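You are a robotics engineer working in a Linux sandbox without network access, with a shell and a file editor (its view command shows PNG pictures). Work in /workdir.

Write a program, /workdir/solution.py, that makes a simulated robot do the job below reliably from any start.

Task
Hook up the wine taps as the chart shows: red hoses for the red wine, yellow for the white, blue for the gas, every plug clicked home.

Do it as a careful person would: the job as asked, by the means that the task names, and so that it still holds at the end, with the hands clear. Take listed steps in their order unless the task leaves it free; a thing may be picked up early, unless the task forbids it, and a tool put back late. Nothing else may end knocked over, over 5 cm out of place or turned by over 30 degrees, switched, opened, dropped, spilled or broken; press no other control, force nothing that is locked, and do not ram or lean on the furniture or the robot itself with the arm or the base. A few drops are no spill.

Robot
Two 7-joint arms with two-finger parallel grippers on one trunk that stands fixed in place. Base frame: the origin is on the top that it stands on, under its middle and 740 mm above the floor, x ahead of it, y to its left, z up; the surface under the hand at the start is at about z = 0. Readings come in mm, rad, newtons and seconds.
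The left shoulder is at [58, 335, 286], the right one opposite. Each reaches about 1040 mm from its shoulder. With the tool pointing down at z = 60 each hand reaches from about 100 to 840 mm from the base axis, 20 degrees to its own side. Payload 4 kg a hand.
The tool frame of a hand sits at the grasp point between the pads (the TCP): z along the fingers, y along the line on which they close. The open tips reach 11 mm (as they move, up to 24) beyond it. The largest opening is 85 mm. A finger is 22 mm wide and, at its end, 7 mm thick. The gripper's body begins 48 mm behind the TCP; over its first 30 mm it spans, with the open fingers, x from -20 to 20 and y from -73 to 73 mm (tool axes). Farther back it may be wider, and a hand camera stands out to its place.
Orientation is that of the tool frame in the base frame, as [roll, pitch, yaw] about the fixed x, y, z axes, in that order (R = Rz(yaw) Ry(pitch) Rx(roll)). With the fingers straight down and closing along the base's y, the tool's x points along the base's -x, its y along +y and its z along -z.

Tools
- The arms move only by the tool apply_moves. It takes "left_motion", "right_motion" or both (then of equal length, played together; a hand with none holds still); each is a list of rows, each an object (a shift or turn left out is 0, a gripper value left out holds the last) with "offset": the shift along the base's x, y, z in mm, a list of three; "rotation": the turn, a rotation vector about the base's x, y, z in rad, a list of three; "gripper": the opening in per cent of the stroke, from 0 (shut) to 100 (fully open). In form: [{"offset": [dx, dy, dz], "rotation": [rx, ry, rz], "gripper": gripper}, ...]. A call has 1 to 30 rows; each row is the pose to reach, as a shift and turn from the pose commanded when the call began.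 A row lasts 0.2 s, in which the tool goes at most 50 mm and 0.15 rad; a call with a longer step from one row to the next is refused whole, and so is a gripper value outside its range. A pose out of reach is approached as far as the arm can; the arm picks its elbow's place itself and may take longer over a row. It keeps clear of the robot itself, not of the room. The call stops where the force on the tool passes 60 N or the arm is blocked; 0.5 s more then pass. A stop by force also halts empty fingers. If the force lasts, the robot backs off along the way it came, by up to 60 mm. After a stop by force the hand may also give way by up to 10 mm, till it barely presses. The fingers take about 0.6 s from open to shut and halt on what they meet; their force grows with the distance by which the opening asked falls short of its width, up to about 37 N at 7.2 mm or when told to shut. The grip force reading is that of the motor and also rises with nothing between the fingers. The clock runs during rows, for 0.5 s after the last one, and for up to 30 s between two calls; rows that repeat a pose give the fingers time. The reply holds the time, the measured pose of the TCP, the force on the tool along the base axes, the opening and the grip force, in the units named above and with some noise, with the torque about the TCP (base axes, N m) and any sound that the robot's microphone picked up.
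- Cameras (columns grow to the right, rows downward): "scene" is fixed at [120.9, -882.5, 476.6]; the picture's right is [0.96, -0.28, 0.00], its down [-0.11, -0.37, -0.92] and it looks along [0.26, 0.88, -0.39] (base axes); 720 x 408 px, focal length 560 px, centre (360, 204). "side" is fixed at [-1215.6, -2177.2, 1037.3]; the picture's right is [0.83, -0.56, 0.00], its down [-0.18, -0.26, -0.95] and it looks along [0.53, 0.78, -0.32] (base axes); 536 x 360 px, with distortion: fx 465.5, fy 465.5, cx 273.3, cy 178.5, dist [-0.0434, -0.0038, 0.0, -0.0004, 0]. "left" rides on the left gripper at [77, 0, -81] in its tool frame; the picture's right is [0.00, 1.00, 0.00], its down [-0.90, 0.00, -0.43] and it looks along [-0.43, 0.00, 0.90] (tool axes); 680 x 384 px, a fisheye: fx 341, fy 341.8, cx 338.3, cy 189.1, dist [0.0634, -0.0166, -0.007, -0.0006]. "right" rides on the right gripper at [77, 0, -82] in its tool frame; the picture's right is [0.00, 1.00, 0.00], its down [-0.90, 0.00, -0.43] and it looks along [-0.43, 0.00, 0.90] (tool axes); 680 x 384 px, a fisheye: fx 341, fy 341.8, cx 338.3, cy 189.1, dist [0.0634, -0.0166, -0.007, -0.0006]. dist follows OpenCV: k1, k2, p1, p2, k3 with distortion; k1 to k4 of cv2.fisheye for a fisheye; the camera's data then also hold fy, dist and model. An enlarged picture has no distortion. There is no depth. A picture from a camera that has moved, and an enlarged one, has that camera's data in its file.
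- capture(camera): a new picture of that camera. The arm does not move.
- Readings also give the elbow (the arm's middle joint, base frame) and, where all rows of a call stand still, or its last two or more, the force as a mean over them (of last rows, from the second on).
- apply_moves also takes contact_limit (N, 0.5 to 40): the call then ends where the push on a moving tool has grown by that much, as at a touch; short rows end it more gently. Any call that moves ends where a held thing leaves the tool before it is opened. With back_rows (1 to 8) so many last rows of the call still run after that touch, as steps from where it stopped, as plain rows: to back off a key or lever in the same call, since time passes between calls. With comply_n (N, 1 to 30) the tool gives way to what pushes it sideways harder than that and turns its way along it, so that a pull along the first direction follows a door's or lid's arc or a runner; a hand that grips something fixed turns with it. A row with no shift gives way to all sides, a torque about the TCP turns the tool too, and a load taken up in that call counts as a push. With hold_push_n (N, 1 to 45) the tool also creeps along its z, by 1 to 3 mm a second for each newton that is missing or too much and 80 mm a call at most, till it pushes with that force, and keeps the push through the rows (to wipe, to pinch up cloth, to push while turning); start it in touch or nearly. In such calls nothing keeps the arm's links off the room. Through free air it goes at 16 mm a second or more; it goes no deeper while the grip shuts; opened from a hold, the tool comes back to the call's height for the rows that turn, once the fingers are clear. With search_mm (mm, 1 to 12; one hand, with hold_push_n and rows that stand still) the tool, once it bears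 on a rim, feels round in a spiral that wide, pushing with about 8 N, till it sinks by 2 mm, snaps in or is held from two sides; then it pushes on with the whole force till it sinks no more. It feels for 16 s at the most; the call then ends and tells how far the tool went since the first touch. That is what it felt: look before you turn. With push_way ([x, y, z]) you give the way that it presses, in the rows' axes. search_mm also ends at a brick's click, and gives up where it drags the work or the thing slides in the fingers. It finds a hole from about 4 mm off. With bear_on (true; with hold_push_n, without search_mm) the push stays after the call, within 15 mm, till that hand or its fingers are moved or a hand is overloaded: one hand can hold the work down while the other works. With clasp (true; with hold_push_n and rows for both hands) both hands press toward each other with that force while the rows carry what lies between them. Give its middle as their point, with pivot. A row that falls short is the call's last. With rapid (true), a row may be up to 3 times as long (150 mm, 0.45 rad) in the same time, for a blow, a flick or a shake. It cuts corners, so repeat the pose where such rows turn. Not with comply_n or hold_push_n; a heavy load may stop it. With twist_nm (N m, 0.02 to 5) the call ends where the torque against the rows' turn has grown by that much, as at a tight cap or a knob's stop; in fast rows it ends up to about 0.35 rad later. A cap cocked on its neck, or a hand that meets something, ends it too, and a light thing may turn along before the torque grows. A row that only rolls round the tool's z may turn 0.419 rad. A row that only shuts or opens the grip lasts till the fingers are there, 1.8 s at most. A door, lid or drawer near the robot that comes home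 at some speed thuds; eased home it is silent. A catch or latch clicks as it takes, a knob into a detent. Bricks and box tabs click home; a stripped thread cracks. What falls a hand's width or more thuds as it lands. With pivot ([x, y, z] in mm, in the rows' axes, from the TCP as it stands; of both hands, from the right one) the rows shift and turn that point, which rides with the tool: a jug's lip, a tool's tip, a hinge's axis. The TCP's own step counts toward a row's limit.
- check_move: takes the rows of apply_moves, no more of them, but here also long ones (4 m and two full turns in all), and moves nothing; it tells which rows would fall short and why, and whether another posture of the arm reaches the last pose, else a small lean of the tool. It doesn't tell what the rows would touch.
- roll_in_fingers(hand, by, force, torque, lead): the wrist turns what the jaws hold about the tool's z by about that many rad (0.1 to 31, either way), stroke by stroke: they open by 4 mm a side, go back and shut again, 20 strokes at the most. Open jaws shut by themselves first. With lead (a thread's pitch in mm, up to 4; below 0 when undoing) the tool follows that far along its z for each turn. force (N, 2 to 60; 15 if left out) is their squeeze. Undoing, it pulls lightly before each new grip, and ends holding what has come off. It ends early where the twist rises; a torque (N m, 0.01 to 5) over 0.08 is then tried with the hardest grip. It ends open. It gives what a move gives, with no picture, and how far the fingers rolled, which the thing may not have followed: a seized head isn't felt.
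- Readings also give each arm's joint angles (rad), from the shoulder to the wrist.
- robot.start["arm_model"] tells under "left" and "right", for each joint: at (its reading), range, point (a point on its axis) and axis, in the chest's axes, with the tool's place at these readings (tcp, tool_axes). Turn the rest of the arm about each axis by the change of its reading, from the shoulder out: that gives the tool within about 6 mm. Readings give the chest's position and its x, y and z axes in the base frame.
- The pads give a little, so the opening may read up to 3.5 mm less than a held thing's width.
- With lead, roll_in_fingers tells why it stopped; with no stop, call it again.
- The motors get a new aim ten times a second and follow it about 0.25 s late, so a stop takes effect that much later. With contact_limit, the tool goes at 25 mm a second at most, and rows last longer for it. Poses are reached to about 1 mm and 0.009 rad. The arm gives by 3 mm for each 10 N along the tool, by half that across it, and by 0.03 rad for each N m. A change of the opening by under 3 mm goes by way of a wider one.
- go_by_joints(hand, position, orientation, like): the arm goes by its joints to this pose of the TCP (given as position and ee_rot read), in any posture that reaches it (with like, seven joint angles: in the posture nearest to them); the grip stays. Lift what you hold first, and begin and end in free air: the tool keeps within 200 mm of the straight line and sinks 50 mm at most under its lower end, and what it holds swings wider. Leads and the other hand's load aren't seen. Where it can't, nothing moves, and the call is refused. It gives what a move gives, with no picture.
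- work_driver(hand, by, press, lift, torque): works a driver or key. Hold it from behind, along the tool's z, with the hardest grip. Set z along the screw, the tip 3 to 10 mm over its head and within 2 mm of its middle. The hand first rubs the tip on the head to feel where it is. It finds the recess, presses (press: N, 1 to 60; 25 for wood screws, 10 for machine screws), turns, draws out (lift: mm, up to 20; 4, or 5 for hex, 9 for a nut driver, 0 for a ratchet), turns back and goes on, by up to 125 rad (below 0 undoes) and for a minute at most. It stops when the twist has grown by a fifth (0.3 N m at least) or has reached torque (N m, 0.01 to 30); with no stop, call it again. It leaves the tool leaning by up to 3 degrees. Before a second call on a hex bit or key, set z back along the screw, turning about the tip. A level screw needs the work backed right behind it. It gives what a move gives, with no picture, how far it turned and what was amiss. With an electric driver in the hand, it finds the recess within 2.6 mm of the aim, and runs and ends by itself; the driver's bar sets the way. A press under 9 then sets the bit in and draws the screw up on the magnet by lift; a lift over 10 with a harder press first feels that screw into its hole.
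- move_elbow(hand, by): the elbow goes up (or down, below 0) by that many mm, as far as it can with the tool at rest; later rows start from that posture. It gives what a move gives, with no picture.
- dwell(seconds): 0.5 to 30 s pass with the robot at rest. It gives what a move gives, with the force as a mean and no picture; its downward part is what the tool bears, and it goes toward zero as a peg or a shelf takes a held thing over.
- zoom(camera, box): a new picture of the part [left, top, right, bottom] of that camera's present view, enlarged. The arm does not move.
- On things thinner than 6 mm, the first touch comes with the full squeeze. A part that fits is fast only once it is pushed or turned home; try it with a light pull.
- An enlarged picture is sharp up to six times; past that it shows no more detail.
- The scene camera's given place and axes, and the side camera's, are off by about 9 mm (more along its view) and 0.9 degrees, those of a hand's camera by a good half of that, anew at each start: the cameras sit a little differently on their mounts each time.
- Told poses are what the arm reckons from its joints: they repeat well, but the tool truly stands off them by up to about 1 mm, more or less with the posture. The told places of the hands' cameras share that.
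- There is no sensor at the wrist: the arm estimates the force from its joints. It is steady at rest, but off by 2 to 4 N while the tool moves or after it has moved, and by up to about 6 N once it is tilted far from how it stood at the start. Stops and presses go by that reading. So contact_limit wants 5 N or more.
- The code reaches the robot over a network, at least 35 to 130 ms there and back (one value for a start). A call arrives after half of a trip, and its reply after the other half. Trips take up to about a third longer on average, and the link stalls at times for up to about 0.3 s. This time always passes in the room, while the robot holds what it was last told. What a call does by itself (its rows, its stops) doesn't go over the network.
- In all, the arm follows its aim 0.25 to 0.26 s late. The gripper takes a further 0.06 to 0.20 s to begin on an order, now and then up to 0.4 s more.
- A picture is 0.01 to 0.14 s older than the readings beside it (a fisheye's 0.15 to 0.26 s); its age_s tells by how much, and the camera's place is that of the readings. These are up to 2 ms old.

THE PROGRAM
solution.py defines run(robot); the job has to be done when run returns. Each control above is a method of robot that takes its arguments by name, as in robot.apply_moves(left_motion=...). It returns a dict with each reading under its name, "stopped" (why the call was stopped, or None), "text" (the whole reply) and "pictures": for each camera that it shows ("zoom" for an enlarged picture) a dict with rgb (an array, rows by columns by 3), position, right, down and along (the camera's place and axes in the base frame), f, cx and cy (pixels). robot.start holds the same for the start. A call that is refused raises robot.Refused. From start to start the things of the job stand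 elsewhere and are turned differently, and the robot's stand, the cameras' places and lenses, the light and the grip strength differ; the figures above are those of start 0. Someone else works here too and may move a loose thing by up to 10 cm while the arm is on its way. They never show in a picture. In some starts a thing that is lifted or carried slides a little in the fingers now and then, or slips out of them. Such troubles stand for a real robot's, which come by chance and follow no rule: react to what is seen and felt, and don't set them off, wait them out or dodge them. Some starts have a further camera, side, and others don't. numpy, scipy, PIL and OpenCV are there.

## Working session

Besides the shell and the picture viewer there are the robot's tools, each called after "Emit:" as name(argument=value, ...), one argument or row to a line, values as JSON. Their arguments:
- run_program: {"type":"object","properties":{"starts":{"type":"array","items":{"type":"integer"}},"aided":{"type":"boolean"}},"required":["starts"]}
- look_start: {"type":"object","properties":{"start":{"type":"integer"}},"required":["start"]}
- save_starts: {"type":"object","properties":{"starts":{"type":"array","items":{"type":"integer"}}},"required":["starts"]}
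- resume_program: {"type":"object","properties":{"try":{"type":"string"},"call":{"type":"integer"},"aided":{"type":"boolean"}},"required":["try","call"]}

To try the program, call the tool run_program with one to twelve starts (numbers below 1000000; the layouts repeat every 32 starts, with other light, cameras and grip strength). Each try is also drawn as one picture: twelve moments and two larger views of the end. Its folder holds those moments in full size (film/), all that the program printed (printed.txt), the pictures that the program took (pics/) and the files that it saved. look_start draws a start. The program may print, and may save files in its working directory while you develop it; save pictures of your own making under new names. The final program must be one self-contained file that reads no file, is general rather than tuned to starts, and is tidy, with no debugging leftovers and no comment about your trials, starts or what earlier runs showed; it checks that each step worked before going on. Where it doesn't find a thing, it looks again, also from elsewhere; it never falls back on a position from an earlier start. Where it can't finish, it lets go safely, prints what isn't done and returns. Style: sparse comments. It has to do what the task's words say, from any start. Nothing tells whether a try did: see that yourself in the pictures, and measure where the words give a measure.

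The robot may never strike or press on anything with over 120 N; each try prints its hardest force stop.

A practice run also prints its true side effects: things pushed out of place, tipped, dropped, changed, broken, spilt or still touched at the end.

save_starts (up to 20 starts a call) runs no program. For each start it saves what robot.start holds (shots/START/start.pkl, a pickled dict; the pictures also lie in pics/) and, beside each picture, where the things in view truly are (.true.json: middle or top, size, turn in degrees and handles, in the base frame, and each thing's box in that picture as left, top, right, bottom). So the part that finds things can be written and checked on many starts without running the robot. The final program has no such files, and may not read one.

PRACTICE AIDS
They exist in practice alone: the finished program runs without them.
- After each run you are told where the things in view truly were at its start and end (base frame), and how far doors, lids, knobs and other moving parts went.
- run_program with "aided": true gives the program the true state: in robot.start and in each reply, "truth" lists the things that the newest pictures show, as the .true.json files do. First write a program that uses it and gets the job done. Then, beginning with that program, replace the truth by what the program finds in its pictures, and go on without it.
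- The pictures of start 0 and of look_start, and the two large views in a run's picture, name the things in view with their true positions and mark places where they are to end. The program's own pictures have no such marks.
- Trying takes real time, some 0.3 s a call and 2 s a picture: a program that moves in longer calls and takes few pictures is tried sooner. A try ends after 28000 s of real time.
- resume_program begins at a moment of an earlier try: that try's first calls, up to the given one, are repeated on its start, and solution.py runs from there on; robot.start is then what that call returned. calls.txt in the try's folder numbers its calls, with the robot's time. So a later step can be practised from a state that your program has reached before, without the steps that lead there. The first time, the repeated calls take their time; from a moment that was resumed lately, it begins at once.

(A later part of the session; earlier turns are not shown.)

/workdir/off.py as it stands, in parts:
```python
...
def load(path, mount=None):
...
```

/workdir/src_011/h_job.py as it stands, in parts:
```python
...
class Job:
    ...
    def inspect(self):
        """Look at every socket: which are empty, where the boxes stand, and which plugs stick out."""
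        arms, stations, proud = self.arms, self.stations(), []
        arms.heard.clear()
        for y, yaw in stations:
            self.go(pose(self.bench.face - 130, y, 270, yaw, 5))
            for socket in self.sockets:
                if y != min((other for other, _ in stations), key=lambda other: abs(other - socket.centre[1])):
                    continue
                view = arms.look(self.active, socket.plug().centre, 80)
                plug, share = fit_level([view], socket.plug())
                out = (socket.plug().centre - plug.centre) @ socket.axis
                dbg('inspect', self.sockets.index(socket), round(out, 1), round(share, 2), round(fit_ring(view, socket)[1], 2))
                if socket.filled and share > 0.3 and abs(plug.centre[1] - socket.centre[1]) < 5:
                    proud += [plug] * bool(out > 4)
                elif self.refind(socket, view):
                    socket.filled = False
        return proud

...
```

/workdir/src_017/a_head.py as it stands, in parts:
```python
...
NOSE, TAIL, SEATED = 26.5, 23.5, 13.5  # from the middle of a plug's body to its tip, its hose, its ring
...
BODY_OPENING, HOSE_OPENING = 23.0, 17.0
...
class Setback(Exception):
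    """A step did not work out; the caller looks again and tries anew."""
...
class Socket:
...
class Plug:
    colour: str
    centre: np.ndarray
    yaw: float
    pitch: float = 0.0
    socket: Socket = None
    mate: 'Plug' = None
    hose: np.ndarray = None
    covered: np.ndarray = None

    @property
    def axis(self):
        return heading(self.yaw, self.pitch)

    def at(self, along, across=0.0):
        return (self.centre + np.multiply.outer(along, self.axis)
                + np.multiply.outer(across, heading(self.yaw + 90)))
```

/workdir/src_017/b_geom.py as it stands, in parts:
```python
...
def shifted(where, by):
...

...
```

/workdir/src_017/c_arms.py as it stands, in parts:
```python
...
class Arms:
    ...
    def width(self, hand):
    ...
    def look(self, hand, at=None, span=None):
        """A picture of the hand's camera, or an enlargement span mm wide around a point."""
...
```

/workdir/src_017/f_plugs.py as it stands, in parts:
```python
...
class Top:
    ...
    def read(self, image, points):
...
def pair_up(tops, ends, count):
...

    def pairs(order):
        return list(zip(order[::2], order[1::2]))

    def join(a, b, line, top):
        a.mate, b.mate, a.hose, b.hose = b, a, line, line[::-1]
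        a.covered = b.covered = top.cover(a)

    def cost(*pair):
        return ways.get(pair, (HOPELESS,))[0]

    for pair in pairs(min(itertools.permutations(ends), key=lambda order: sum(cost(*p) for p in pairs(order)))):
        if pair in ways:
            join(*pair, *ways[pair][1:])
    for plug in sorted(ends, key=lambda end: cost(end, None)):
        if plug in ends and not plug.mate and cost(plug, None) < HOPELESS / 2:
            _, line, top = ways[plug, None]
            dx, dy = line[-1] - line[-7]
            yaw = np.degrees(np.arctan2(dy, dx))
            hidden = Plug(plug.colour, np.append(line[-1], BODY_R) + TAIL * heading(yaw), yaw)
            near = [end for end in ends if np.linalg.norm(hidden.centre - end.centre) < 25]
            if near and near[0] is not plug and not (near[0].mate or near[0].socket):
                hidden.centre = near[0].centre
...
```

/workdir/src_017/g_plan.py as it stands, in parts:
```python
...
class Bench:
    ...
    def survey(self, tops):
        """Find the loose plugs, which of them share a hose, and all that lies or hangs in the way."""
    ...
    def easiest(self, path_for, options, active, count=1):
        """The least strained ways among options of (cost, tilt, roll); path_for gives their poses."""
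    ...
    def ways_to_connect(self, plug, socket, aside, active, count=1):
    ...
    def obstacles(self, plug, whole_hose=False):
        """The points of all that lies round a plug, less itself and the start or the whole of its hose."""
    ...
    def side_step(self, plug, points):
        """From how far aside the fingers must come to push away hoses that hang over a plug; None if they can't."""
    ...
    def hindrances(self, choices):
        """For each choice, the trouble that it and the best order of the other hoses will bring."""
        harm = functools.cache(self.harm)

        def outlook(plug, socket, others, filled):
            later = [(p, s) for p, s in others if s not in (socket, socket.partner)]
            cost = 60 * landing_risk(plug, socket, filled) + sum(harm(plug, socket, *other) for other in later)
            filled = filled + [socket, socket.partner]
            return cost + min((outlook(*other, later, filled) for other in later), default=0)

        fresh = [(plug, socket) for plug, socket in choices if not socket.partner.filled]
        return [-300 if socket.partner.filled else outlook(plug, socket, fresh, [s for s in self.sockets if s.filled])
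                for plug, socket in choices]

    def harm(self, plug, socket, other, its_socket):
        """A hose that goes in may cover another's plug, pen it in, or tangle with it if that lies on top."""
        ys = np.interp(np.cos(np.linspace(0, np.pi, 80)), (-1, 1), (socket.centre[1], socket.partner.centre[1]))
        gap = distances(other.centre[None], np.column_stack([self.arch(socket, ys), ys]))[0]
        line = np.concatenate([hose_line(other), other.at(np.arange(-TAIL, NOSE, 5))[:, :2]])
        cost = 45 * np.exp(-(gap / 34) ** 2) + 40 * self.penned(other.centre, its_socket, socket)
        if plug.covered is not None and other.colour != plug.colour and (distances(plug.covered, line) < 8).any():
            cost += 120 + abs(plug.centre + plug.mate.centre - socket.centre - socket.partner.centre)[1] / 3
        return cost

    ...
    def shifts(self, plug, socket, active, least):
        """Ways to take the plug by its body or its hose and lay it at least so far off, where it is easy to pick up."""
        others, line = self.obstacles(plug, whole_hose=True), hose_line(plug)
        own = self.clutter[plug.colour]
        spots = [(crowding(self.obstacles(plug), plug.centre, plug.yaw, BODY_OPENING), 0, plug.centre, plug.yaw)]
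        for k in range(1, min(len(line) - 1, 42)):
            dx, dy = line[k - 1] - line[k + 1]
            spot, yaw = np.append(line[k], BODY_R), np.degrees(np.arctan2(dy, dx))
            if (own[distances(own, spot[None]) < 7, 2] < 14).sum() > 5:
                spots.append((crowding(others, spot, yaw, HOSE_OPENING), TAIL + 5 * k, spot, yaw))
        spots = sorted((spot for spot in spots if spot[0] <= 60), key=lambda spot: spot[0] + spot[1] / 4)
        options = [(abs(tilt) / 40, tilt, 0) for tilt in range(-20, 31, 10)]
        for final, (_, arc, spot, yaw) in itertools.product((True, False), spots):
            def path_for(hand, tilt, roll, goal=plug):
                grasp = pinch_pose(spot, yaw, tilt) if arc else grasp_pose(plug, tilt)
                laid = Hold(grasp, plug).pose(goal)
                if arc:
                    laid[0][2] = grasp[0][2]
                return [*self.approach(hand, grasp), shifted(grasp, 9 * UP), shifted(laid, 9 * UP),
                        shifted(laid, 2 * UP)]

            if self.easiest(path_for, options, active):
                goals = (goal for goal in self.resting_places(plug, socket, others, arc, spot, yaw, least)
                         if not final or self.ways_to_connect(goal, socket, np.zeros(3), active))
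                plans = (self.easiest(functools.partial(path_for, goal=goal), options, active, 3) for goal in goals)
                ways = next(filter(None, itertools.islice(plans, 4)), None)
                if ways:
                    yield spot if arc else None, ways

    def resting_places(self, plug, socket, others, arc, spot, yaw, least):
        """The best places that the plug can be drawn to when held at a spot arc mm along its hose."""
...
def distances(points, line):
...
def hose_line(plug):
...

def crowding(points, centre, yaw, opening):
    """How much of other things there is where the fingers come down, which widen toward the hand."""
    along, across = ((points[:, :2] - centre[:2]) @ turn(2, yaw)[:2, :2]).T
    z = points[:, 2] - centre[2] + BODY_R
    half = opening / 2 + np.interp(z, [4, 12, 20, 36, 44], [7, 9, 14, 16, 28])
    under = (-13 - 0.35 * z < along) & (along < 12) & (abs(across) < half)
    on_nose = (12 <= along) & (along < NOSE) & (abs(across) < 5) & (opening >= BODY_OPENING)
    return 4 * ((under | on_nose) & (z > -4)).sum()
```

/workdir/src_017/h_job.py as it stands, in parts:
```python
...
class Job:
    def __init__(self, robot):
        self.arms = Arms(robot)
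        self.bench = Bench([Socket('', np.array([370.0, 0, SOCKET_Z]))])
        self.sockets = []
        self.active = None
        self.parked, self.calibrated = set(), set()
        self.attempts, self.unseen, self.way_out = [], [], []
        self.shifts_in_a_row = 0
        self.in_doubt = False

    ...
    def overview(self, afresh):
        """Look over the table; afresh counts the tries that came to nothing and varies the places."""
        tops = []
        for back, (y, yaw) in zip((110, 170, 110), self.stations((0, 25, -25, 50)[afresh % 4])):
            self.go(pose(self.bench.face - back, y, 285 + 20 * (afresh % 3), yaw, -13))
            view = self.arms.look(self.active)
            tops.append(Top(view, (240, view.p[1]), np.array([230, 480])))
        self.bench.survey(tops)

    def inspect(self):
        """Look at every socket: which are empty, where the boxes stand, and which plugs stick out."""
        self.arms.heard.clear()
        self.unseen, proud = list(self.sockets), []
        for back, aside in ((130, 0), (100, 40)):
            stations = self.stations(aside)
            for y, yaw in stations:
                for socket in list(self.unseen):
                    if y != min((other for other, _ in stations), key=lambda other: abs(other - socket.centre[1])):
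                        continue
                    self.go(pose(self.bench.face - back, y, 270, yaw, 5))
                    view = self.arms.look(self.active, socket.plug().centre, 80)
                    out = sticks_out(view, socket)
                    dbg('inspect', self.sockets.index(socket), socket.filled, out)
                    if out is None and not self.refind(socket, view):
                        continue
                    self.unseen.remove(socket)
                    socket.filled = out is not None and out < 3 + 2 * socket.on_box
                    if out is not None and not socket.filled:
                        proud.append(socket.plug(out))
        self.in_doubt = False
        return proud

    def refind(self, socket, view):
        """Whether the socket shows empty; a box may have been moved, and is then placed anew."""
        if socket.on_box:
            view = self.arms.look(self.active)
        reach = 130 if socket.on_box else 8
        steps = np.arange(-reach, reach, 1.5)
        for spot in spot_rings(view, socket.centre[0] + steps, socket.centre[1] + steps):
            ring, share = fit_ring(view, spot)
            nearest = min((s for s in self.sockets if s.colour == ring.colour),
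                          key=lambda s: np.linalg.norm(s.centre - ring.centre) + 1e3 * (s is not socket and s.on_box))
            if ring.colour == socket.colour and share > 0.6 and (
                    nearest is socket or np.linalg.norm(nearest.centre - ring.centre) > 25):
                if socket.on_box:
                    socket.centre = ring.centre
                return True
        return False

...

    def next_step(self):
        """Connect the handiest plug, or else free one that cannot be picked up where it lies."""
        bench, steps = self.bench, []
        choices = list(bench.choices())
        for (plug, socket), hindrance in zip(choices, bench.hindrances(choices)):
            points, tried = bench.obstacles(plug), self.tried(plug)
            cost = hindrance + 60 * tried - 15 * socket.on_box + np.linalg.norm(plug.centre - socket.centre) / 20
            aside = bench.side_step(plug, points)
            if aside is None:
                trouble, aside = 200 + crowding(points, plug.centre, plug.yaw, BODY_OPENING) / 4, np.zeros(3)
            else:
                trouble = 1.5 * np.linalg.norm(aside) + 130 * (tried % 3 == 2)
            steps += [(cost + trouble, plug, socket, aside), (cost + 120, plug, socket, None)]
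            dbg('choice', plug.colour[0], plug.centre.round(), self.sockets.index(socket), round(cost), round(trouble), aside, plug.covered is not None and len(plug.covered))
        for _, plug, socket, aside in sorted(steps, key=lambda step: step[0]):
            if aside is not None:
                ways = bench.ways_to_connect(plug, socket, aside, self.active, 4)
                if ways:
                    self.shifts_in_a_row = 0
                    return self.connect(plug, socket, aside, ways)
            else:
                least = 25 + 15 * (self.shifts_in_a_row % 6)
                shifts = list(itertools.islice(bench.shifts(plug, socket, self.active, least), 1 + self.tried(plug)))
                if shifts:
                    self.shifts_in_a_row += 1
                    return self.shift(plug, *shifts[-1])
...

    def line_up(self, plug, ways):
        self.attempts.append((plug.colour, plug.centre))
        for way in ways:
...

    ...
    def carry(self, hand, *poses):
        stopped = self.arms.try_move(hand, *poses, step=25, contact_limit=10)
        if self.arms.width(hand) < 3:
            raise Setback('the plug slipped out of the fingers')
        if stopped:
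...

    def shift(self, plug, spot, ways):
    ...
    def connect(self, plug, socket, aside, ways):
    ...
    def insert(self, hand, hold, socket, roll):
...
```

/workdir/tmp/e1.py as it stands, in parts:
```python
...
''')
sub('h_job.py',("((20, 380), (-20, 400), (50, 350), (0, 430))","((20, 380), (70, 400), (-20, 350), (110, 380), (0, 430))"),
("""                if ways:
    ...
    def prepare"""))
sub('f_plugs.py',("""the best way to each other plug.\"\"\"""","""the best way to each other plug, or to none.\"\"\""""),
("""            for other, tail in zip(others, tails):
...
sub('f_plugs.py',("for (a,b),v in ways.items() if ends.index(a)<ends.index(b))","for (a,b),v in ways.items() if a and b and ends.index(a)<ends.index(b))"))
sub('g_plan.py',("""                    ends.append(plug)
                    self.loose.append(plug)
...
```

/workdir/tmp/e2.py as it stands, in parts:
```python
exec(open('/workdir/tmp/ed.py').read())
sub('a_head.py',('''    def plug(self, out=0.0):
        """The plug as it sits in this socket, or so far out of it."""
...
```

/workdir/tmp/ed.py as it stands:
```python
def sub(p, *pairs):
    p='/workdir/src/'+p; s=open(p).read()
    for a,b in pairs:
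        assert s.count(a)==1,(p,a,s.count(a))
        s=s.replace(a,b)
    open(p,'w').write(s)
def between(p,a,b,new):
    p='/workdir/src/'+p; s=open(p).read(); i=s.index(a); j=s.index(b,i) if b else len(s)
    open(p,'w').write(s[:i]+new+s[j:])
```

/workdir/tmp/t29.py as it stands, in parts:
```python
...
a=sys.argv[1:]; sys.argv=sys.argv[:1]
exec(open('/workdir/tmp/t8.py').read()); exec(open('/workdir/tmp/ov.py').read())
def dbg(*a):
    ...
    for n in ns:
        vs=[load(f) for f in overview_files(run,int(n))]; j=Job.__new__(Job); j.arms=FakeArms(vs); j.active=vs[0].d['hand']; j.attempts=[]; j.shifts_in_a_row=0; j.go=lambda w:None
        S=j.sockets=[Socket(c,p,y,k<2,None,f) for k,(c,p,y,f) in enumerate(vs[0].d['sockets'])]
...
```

```bash
cd /workdir; python3 - <<'E'
import re,glob,numpy as np
ring=[];fit=[]
for f in glob.glob('runs/01[1257]_*/log.txt'):
    for l in open(f):
        m=re.search(r'\] ring \[([^\]]*)\] (\S+) (\S+)',l)
        if m: ring.append((round(np.linalg.norm(np.array(m[1].split(),float)),1),m[3],f[5:-8]))
        m=re.search(r'\] fit \[([^\]]*)\] \S+ -> \(array\(\[([^\]]*)\]',l)
        if m: fit.append((round(np.linalg.norm((np.array(m[1].split(),float)-np.array(m[2].split(','),float))[:2]),1),l.split()[0],l.split()[-1],f[5:-8]))
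print(len(ring),sorted(ring)[-4:]); print(len(fit),sorted(fit)[-6:])
E
grep -l "slipped\|not where\|left the" runs/01*/log.txt
python3 - <<'E'
import sys; sys.path.insert(0,'/workdir/tmp')
from ed import *
sub('a_head.py',("    covered: np.ndarray = None\n","    covered: np.ndarray = None\n    doubtful: bool = False\n"))
sub('f_plugs.py',("""    def pairs(order):
        return list(zip(order[::2], order[1::2]))

""",""),
("""    for pair in pairs(min(itertools.permutations(ends), key=lambda order: sum(cost(*p) for p in pairs(order)))):
        if pair in ways:
            join(*pair, *ways[pair][1:])
""","""    def unlikeliness(pairs):
        """Loose hoses tend to lie in a narrow U."""
        gaps = [np.linalg.norm(a.centre - b.centre) for a, b in pairs if not (a.socket or b.socket)]
        return sum(cost(*pair) for pair in pairs) + sum(np.clip(gap - 120, 0, 60) / 15 for gap in gaps)

    pairings = sorted(itertools.combinations(itertools.combinations(ends, 2), len(ends) // 2), key=unlikeliness)
    best, *others = (pairs for pairs in pairings if len({*itertools.chain(*pairs)}) == 2 * len(pairs))
    for a, b in best:
        a.doubtful = b.doubtful = bool(others) and unlikeliness(others[0]) < unlikeliness(best) + 8
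        if (a, b) in ways:
            join(a, b, *ways[a, b][1:])
"""))
sub('g_plan.py',("""                spots.append((crowding(others, spot, yaw, HOSE_OPENING), TAIL + 5 * k, spot, yaw))
        spots = sorted((spot for spot in spots if spot[0] <= 60), key=lambda spot: spot[0] + spot[1] / 4)
""","""                crowded = sum(crowding(others, spot, yaw, HOSE_OPENING + more) for more in (0, 8))
                spots.append((crowded, TAIL + 5 * k, spot, yaw))
        spots = sorted((spot for spot in spots if spot[0] <= (160 if spot[1] else 60)),
                       key=lambda spot: spot[0] + spot[1] / 4)
"""),
("""        for final, (_, arc, spot, yaw) in itertools.product((True, False), spots):
""","""        offered = []
        for final, (_, arc, spot, yaw) in itertools.product((True, False), spots):
"""),
("""            if self.easiest(path_for, options, active):
""","""            if all(abs(arc - other) > 15 for other in offered) and self.easiest(path_for, options, active):
"""),
("""                if ways:
                    yield spot if arc else None, ways
""","""                if ways:
                    offered.append(arc)
                    yield spot if arc else None, ways
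"""),
("""        return [-300 if socket.partner.filled else outlook(plug, socket, fresh, [s for s in self.sockets if s.filled])
                for plug, socket in choices]
""","""        costs = {plug: outlook(plug, socket, fresh, [s for s in self.sockets if s.filled]) for plug, socket in fresh}
        return [costs[plug] - min(costs.values()) if plug in costs else -300 for plug, _ in choices]
"""),
("""        line = np.concatenate([hose_line(other), other.at(np.arange(-TAIL, NOSE, 5))[:, :2]])
        cost = 45""","""        cost = 45"""),
("(distances(plug.covered, line) < 8).any():","touches(other, plug.covered, 8):"),
("def crowding(",'''def touches(plug, points, within):
    """Whether the plug, its hose or its mate comes so near to any of the points."""
    bodies = [end.at(np.arange(-TAIL, NOSE, 5))[:, :2] for end in (plug, plug.mate or plug)]
    return (distances(points, np.concatenate([hose_line(plug), *bodies])) < within).any()


def crowding('''))
between('h_job.py','    def next_step(self):','    def line_up(','''    def options(self):
        """What could be done next, with its cost: a plug to connect, coming from so far aside, or one to shift."""
        bench = self.bench
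        choices = list(bench.choices())
        asides = {plug: bench.side_step(plug, bench.obstacles(plug)) for plug, _ in choices}
        stuck = [plug for plug, aside in asides.items() if aside is None and self.shifted.count(plug.colour) > 1]
        for (plug, socket), hindrance in zip(choices, bench.hindrances(choices)):
            aside, tried, shifts = asides[plug], self.tried(plug), self.shifted.count(plug.colour)
            if any(other.colour != plug.colour and touches(plug, other.centre[None], 28) for other in stuck):
                hindrance = min(hindrance, -150)
            cost = hindrance + 60 * tried - 15 * socket.on_box + np.linalg.norm(plug.centre - socket.centre) / 20
            if aside is None:
                trouble = 400 + crowding(bench.obstacles(plug), plug.centre, plug.yaw, BODY_OPENING) / 4
            else:
                trouble = 1.5 * np.linalg.norm(aside) + 130 * (tried % 3 == 2)
            trouble += 400 * (plug.doubtful and socket.partner.filled)
            dbg('choice', plug.colour[0], plug.centre.round(), self.sockets.index(socket), round(cost), round(trouble), aside, plug.covered is not None and len(plug.covered), plug.doubtful)
            yield cost + trouble, plug, socket, np.zeros(3) if aside is None else aside
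            yield cost + 120 + 70 * np.clip(shifts - 1, 0, 3), plug, socket, None

    def next_step(self):
        """Connect the handiest plug, or else free one that cannot be picked up where it lies."""
        for _, plug, socket, aside in sorted(self.options(), key=lambda option: option[0]):
            if aside is not None:
                ways = self.bench.ways_to_connect(plug, socket, aside, self.active, 4)
                if ways:
                    self.shifted.clear()
                    return self.connect(plug, socket, aside, ways)
            else:
                shifts = self.bench.shifts(plug, socket, self.active, 25 + 15 * (self.shifted.count(plug.colour) % 6))
                shifts = list(itertools.islice(shifts, 1 + self.tried(plug) % 4))
                if shifts:
                    self.shifted.append(plug.colour)
                    return self.shift(plug, *shifts[-1])
        self.in_doubt = True
        raise Setback('no plug that could go in next was found')

''')
sub('h_job.py',("""        self.attempts, self.unseen, self.way_out = [], [], []
        self.shifts_in_a_row = 0
""","""        self.attempts, self.shifted, self.unseen, self.way_out = [], [], [], []
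"""),("if self.arms.width(hand) < 3:\n            raise Setback('the plug slipped","if self.arms.width(hand) < 14:\n            raise Setback('the plug slipped"))
E
sed -i 's/j.shifts_in_a_row=0/j.shifted=list(globals().get("SH",[]))/' tmp/t8.py tmp/t29.py; sed -i 's/^ims=\[\]/ims=[]; SH=os.environ.get("SH","").split()/' tmp/t29.py
timeout 550 python3 tmp/t29.py 017_start43:69:207:243:305:516 017_start54:111 017_start40:267:309 017_start32:175 017_start37:354
```

```text
71 [(np.float64(1.9), '1.0', '017_start40'), (np.float64(2.3), '1.0', '017_start43'), (np.float64(2.6), '1.0', '011_start15'), (np.float64(2.8), '1.0', '011_start4')]
321 [(np.float64(4.1), '[291]', '0.97', '015_start24'), (np.float64(4.2), '[362]', '0.86', '012_start16'), (np.float64(4.5), '[237]', '0.97', '012_start16'), (np.float64(4.8), '[151]', '0.94', '015_start2'), (np.float64(5.9), '[295]', '0.97', '012_start12'), (np.float64(12.7), '[431]', '0.24', '015_start17')]
runs/010_start12/log.txt
runs/015_start17/log.txt  File "<stdin>", line 11
    ""","""    def unlikeliness(pairs):
        ^^^^^^^^^^^^^^^^^^^^^^^^^^^^^^^
SyntaxError: invalid syntax. Perhaps you forgot a comma?
Traceback (most recent call last):
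  File "/workdir/tmp/t29.py", line 18, in <module>
    try: j.next_step()
         ~~~~~~~~~~~^^
  File "src", line 1261, in next_step
AttributeError: 'Job' object has no attribute 'shifts_in_a_row'
```

View /workdir/tmp/m.png

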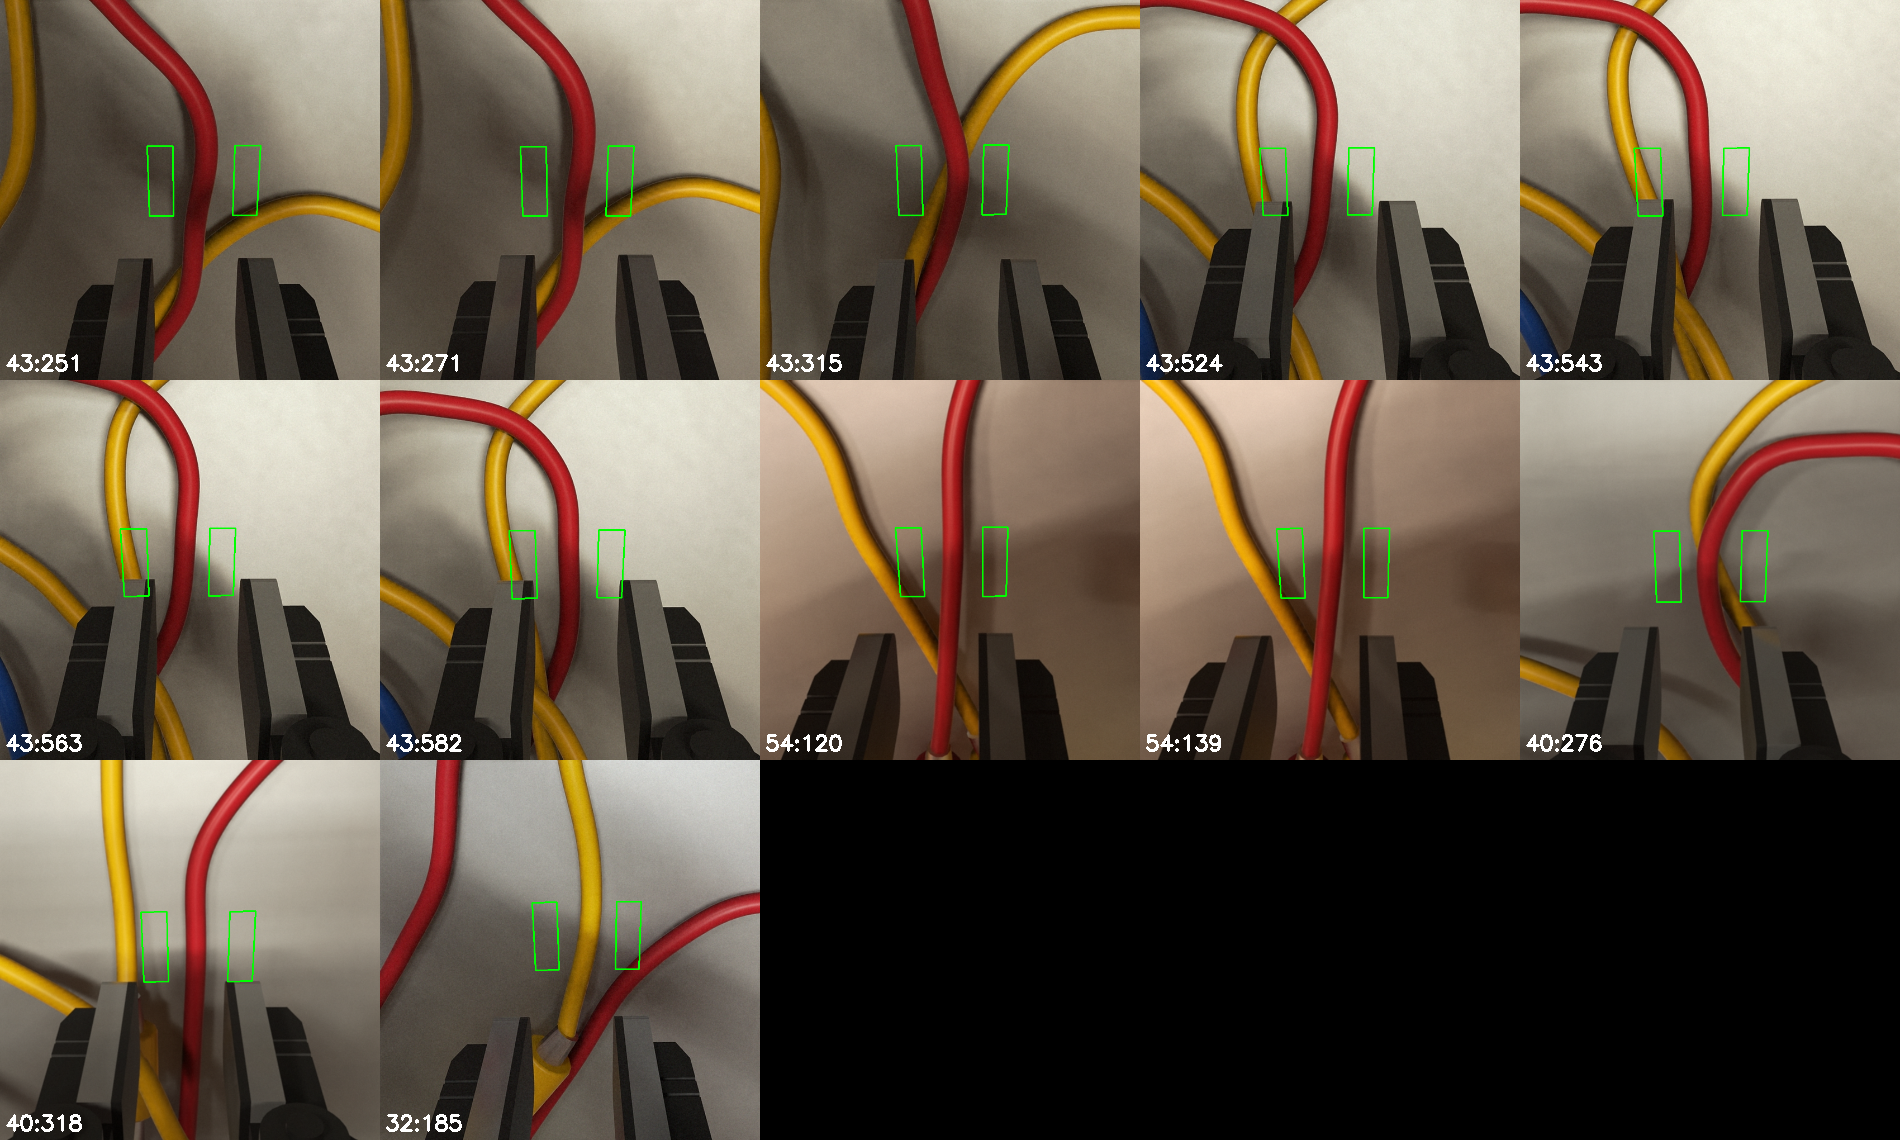

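```bash
cd /workdir; cat > tmp/e5.py <<'EOF'
import sys; sys.path.insert(0,'/workdir/tmp')
from ed import *
sub('a_head.py',("    covered: np.ndarray = None\n","    covered: np.ndarray = None\n    doubtful: bool = False\n"))
sub('f_plugs.py',('''    def pairs(order):
        return list(zip(order[::2], order[1::2]))

''',""),
('''    for pair in pairs(min(itertools.permutations(ends), key=lambda order: sum(cost(*p) for p in pairs(order)))):
        if pair in ways:
            join(*pair, *ways[pair][1:])
''','''    def unlikeliness(pairs):
        """Loose hoses tend to lie in a narrow U."""
        gaps = [np.linalg.norm(a.centre - b.centre) for a, b in pairs if not (a.socket or b.socket)]
        return sum(cost(*pair) for pair in pairs) + sum(np.clip(gap - 120, 0, 60) / 15 for gap in gaps)

    pairings = sorted(itertools.combinations(itertools.combinations(ends, 2), len(ends) // 2), key=unlikeliness)
    best, *others = (pairs for pairs in pairings if len({*itertools.chain(*pairs)}) == 2 * len(pairs))
    for a, b in best:
        a.doubtful = b.doubtful = bool(others) and unlikeliness(others[0]) < unlikeliness(best) + 8
        if (a, b) in ways:
            join(a, b, *ways[a, b][1:])
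'''))
sub('g_plan.py',('''                spots.append((crowding(others, spot, yaw, HOSE_OPENING), TAIL + 5 * k, spot, yaw))
        spots = sorted((spot for spot in spots if spot[0] <= 60), key=lambda spot: spot[0] + spot[1] / 4)
''','''                crowded = sum(crowding(others, spot, yaw, HOSE_OPENING + more) for more in (0, 8))
                spots.append((crowded, TAIL + 5 * k, spot, yaw))
        spots = sorted((spot for spot in spots if spot[0] <= (160 if spot[1] else 60)),
                       key=lambda spot: spot[0] + spot[1] / 4)
'''),
('''        for final, (_, arc, spot, yaw) in itertools.product((True, False), spots):
''','''        offered = []
        for final, (_, arc, spot, yaw) in itertools.product((True, False), spots):
'''),
('''            if self.easiest(path_for, options, active):
''','''            if all(abs(arc - other) > 15 for other in offered) and self.easiest(path_for, options, active):
'''),
('''                if ways:
                    yield spot if arc else None, ways
''','''                if ways:
                    offered.append(arc)
                    yield spot if arc else None, ways
'''),
('''        return [-300 if socket.partner.filled else outlook(plug, socket, fresh, [s for s in self.sockets if s.filled])
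                for plug, socket in choices]
''','''        costs = {plug: outlook(plug, socket, fresh, [s for s in self.sockets if s.filled]) for plug, socket in fresh}
        return [costs[plug] - min(costs.values()) if plug in costs else -300 for plug, _ in choices]
'''),
('''        line = np.concatenate([hose_line(other), other.at(np.arange(-TAIL, NOSE, 5))[:, :2]])
        cost = 45''','''        cost = 45'''),
("(distances(plug.covered, line) < 8).any():","touches(other, plug.covered, 8):"),
("def crowding(",'''def touches(plug, points, within):
    """Whether the plug, its hose or its mate comes so near to any of the points."""
    bodies = [end.at(np.arange(-TAIL, NOSE, 5))[:, :2] for end in (plug, plug.mate or plug)]
    return (distances(points, np.concatenate([hose_line(plug), *bodies])) < within).any()


def crowding('''))
between('h_job.py','    def next_step(self):','    def line_up(','''    def options(self):
        """What could be done next, with its cost: a plug to connect, coming from so far aside, or one to shift."""
        bench = self.bench
        choices = list(bench.choices())
        asides = {plug: bench.side_step(plug, bench.obstacles(plug)) for plug, _ in choices}
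        stuck = [plug for plug, aside in asides.items() if aside is None and self.shifted.count(plug.colour) > 1]
        for (plug, socket), hindrance in zip(choices, bench.hindrances(choices)):
            aside, tried, shifts = asides[plug], self.tried(plug), self.shifted.count(plug.colour)
            if any(other.colour != plug.colour and touches(plug, other.centre[None], 28) for other in stuck):
                hindrance = min(hindrance, -150)
            cost = hindrance + 60 * tried - 15 * socket.on_box + np.linalg.norm(plug.centre - socket.centre) / 20
            if aside is None:
                trouble = 400 + crowding(bench.obstacles(plug), plug.centre, plug.yaw, BODY_OPENING) / 4
            else:
                trouble = 1.5 * np.linalg.norm(aside) + 130 * (tried % 3 == 2)
            trouble += 400 * (plug.doubtful and socket.partner.filled)
            dbg('choice', plug.colour[0], plug.centre.round(), self.sockets.index(socket), round(cost), round(trouble), aside, plug.covered is not None and len(plug.covered), plug.doubtful)
            yield cost + trouble, plug, socket, np.zeros(3) if aside is None else aside
            yield cost + 120 + 70 * np.clip(shifts - 1, 0, 5), plug, socket, None

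    def next_step(self):
        """Connect the handiest plug, or else free one that cannot be picked up where it lies."""
        for _, plug, socket, aside in sorted(self.options(), key=lambda option: option[0]):
            if aside is not None:
                ways = self.bench.ways_to_connect(plug, socket, aside, self.active, 4)
                if ways:
                    self.shifted.clear()
                    return self.connect(plug, socket, aside, ways)
            else:
                shifts = self.bench.shifts(plug, socket, self.active, 25 + 15 * (self.shifted.count(plug.colour) % 6))
                shifts = list(itertools.islice(shifts, 1 + self.tried(plug) % 4))
                if shifts:
                    self.shifted.append(plug.colour)
                    return self.shift(plug, *shifts[-1])
        self.in_doubt = True
        raise Setback('no plug that could go in next was found')

''')
sub('h_job.py',('''        self.attempts, self.unseen, self.way_out = [], [], []
        self.shifts_in_a_row = 0
''','''        self.attempts, self.shifted, self.unseen, self.way_out = [], [], [], []
'''),("if self.arms.width(hand) < 3:\n            raise Setback('the plug slipped","if self.arms.width(hand) < 14:\n            raise Setback('the plug slipped"))
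EOF
python3 tmp/e5.py && rm -f tmp/m.png && timeout 550 python3 tmp/t29.py 017_start43:69:207:243:305:516 017_start54:111 017_start40:267:309 017_start32:175 017_start37:354
```

```text
(no output)
```

View /workdir/tmp/m.png

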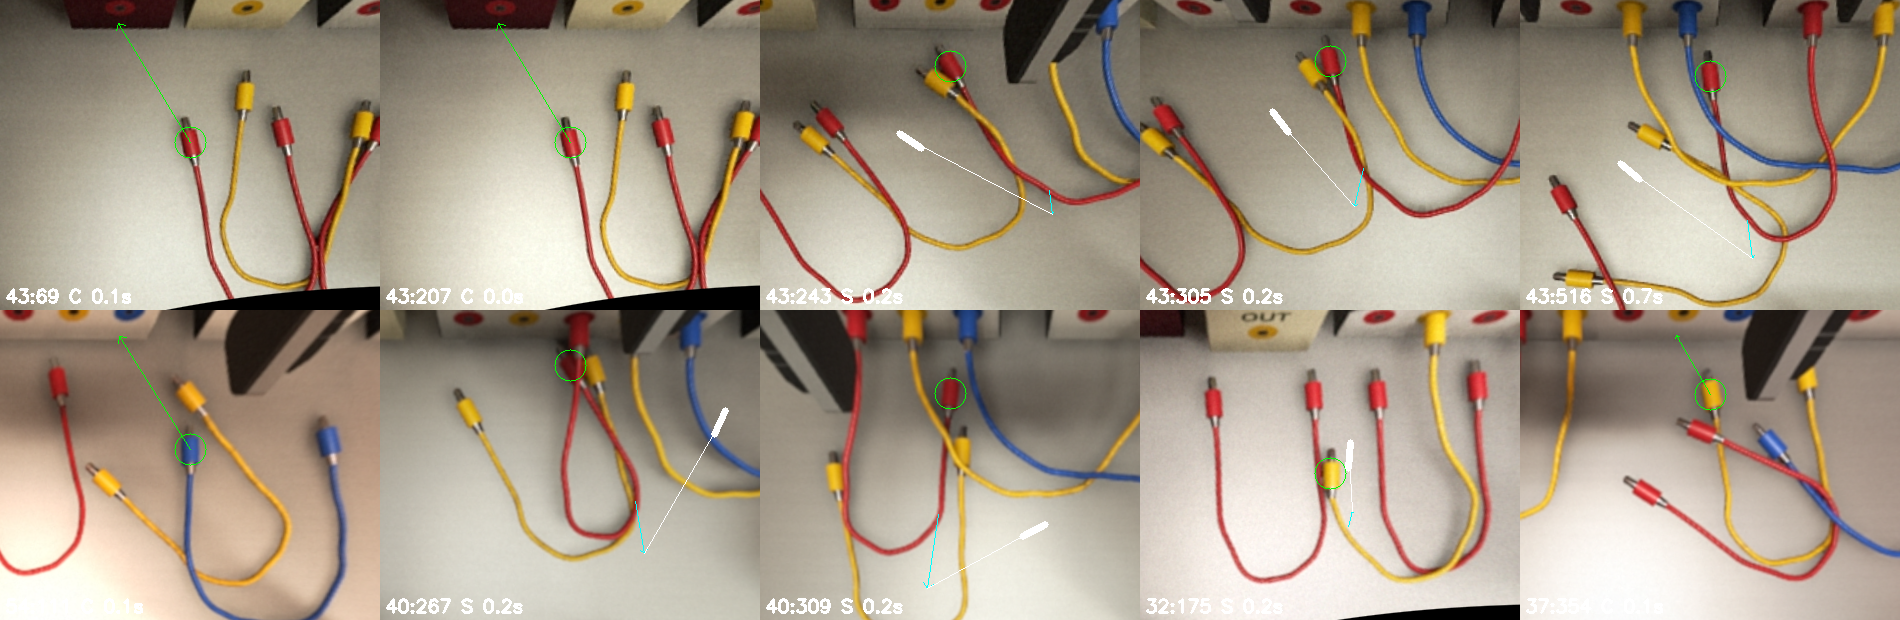

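```bash
cd /workdir; cat > tmp/e6.py <<'EOF'
import sys; sys.path.insert(0,'/workdir/tmp')
from ed import *
sub('h_job.py',('''        self.bench.survey(tops)
''','''        for socket in self.sockets:
            if socket.on_box and not socket.filled:
                self.refind(socket, min(tops, key=lambda top: abs(top.view.p[1] - socket.centre[1])).view)
        self.bench.survey(tops)
'''),
('''                    if out is None and not self.refind(socket, view):
''','''                    if out is None and not self.refind(socket, self.arms.look(self.active) if socket.on_box else view):
'''),
('''        if socket.on_box:
            view = self.arms.look(self.active)
''',''),
('''                if socket.on_box:
                    socket.centre = ring.centre
''','''                if socket.on_box and np.linalg.norm(ring.centre - socket.centre) > 8:
                    dbg('MOVED', socket.centre, ring.centre)
                    socket.centre = ring.centre
'''))
EOF
python3 tmp/e6.py; cat > tmp/t33.py <<'E'
exec(open('/workdir/off.py').read()); import time
def dbg(*a): print(f,*a)
n=ok=0; t=time.time()
for run in sorted(glob.glob('runs/017_*')):
    fs=[f[:-4]+'.png' for f in sorted(glob.glob(run+'/p*.pkl')) if pickle.load(open(f,'rb'))['tag']=='overview']
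    for k in range(0,len(fs)-2,6):
        vs=[load(f) for f in fs[k:k+3]]; f=fs[k]; j=Job.__new__(Job)
        S=j.sockets=[Socket(c,p,y,i<2,None,fl) for i,(c,p,y,fl) in enumerate(vs[0].d['sockets'])]
        for s in S[:2]:
            if not s.filled: n+=1; ok+=j.refind(s,min(vs,key=lambda v:abs(v.p[1]-s.centre[1])))
print(n,ok,time.time()-t)
E
timeout 500 python3 tmp/t33.py; ./mk.sh
```

```text
116 101 14.897330522537231
1544 solution.py
```

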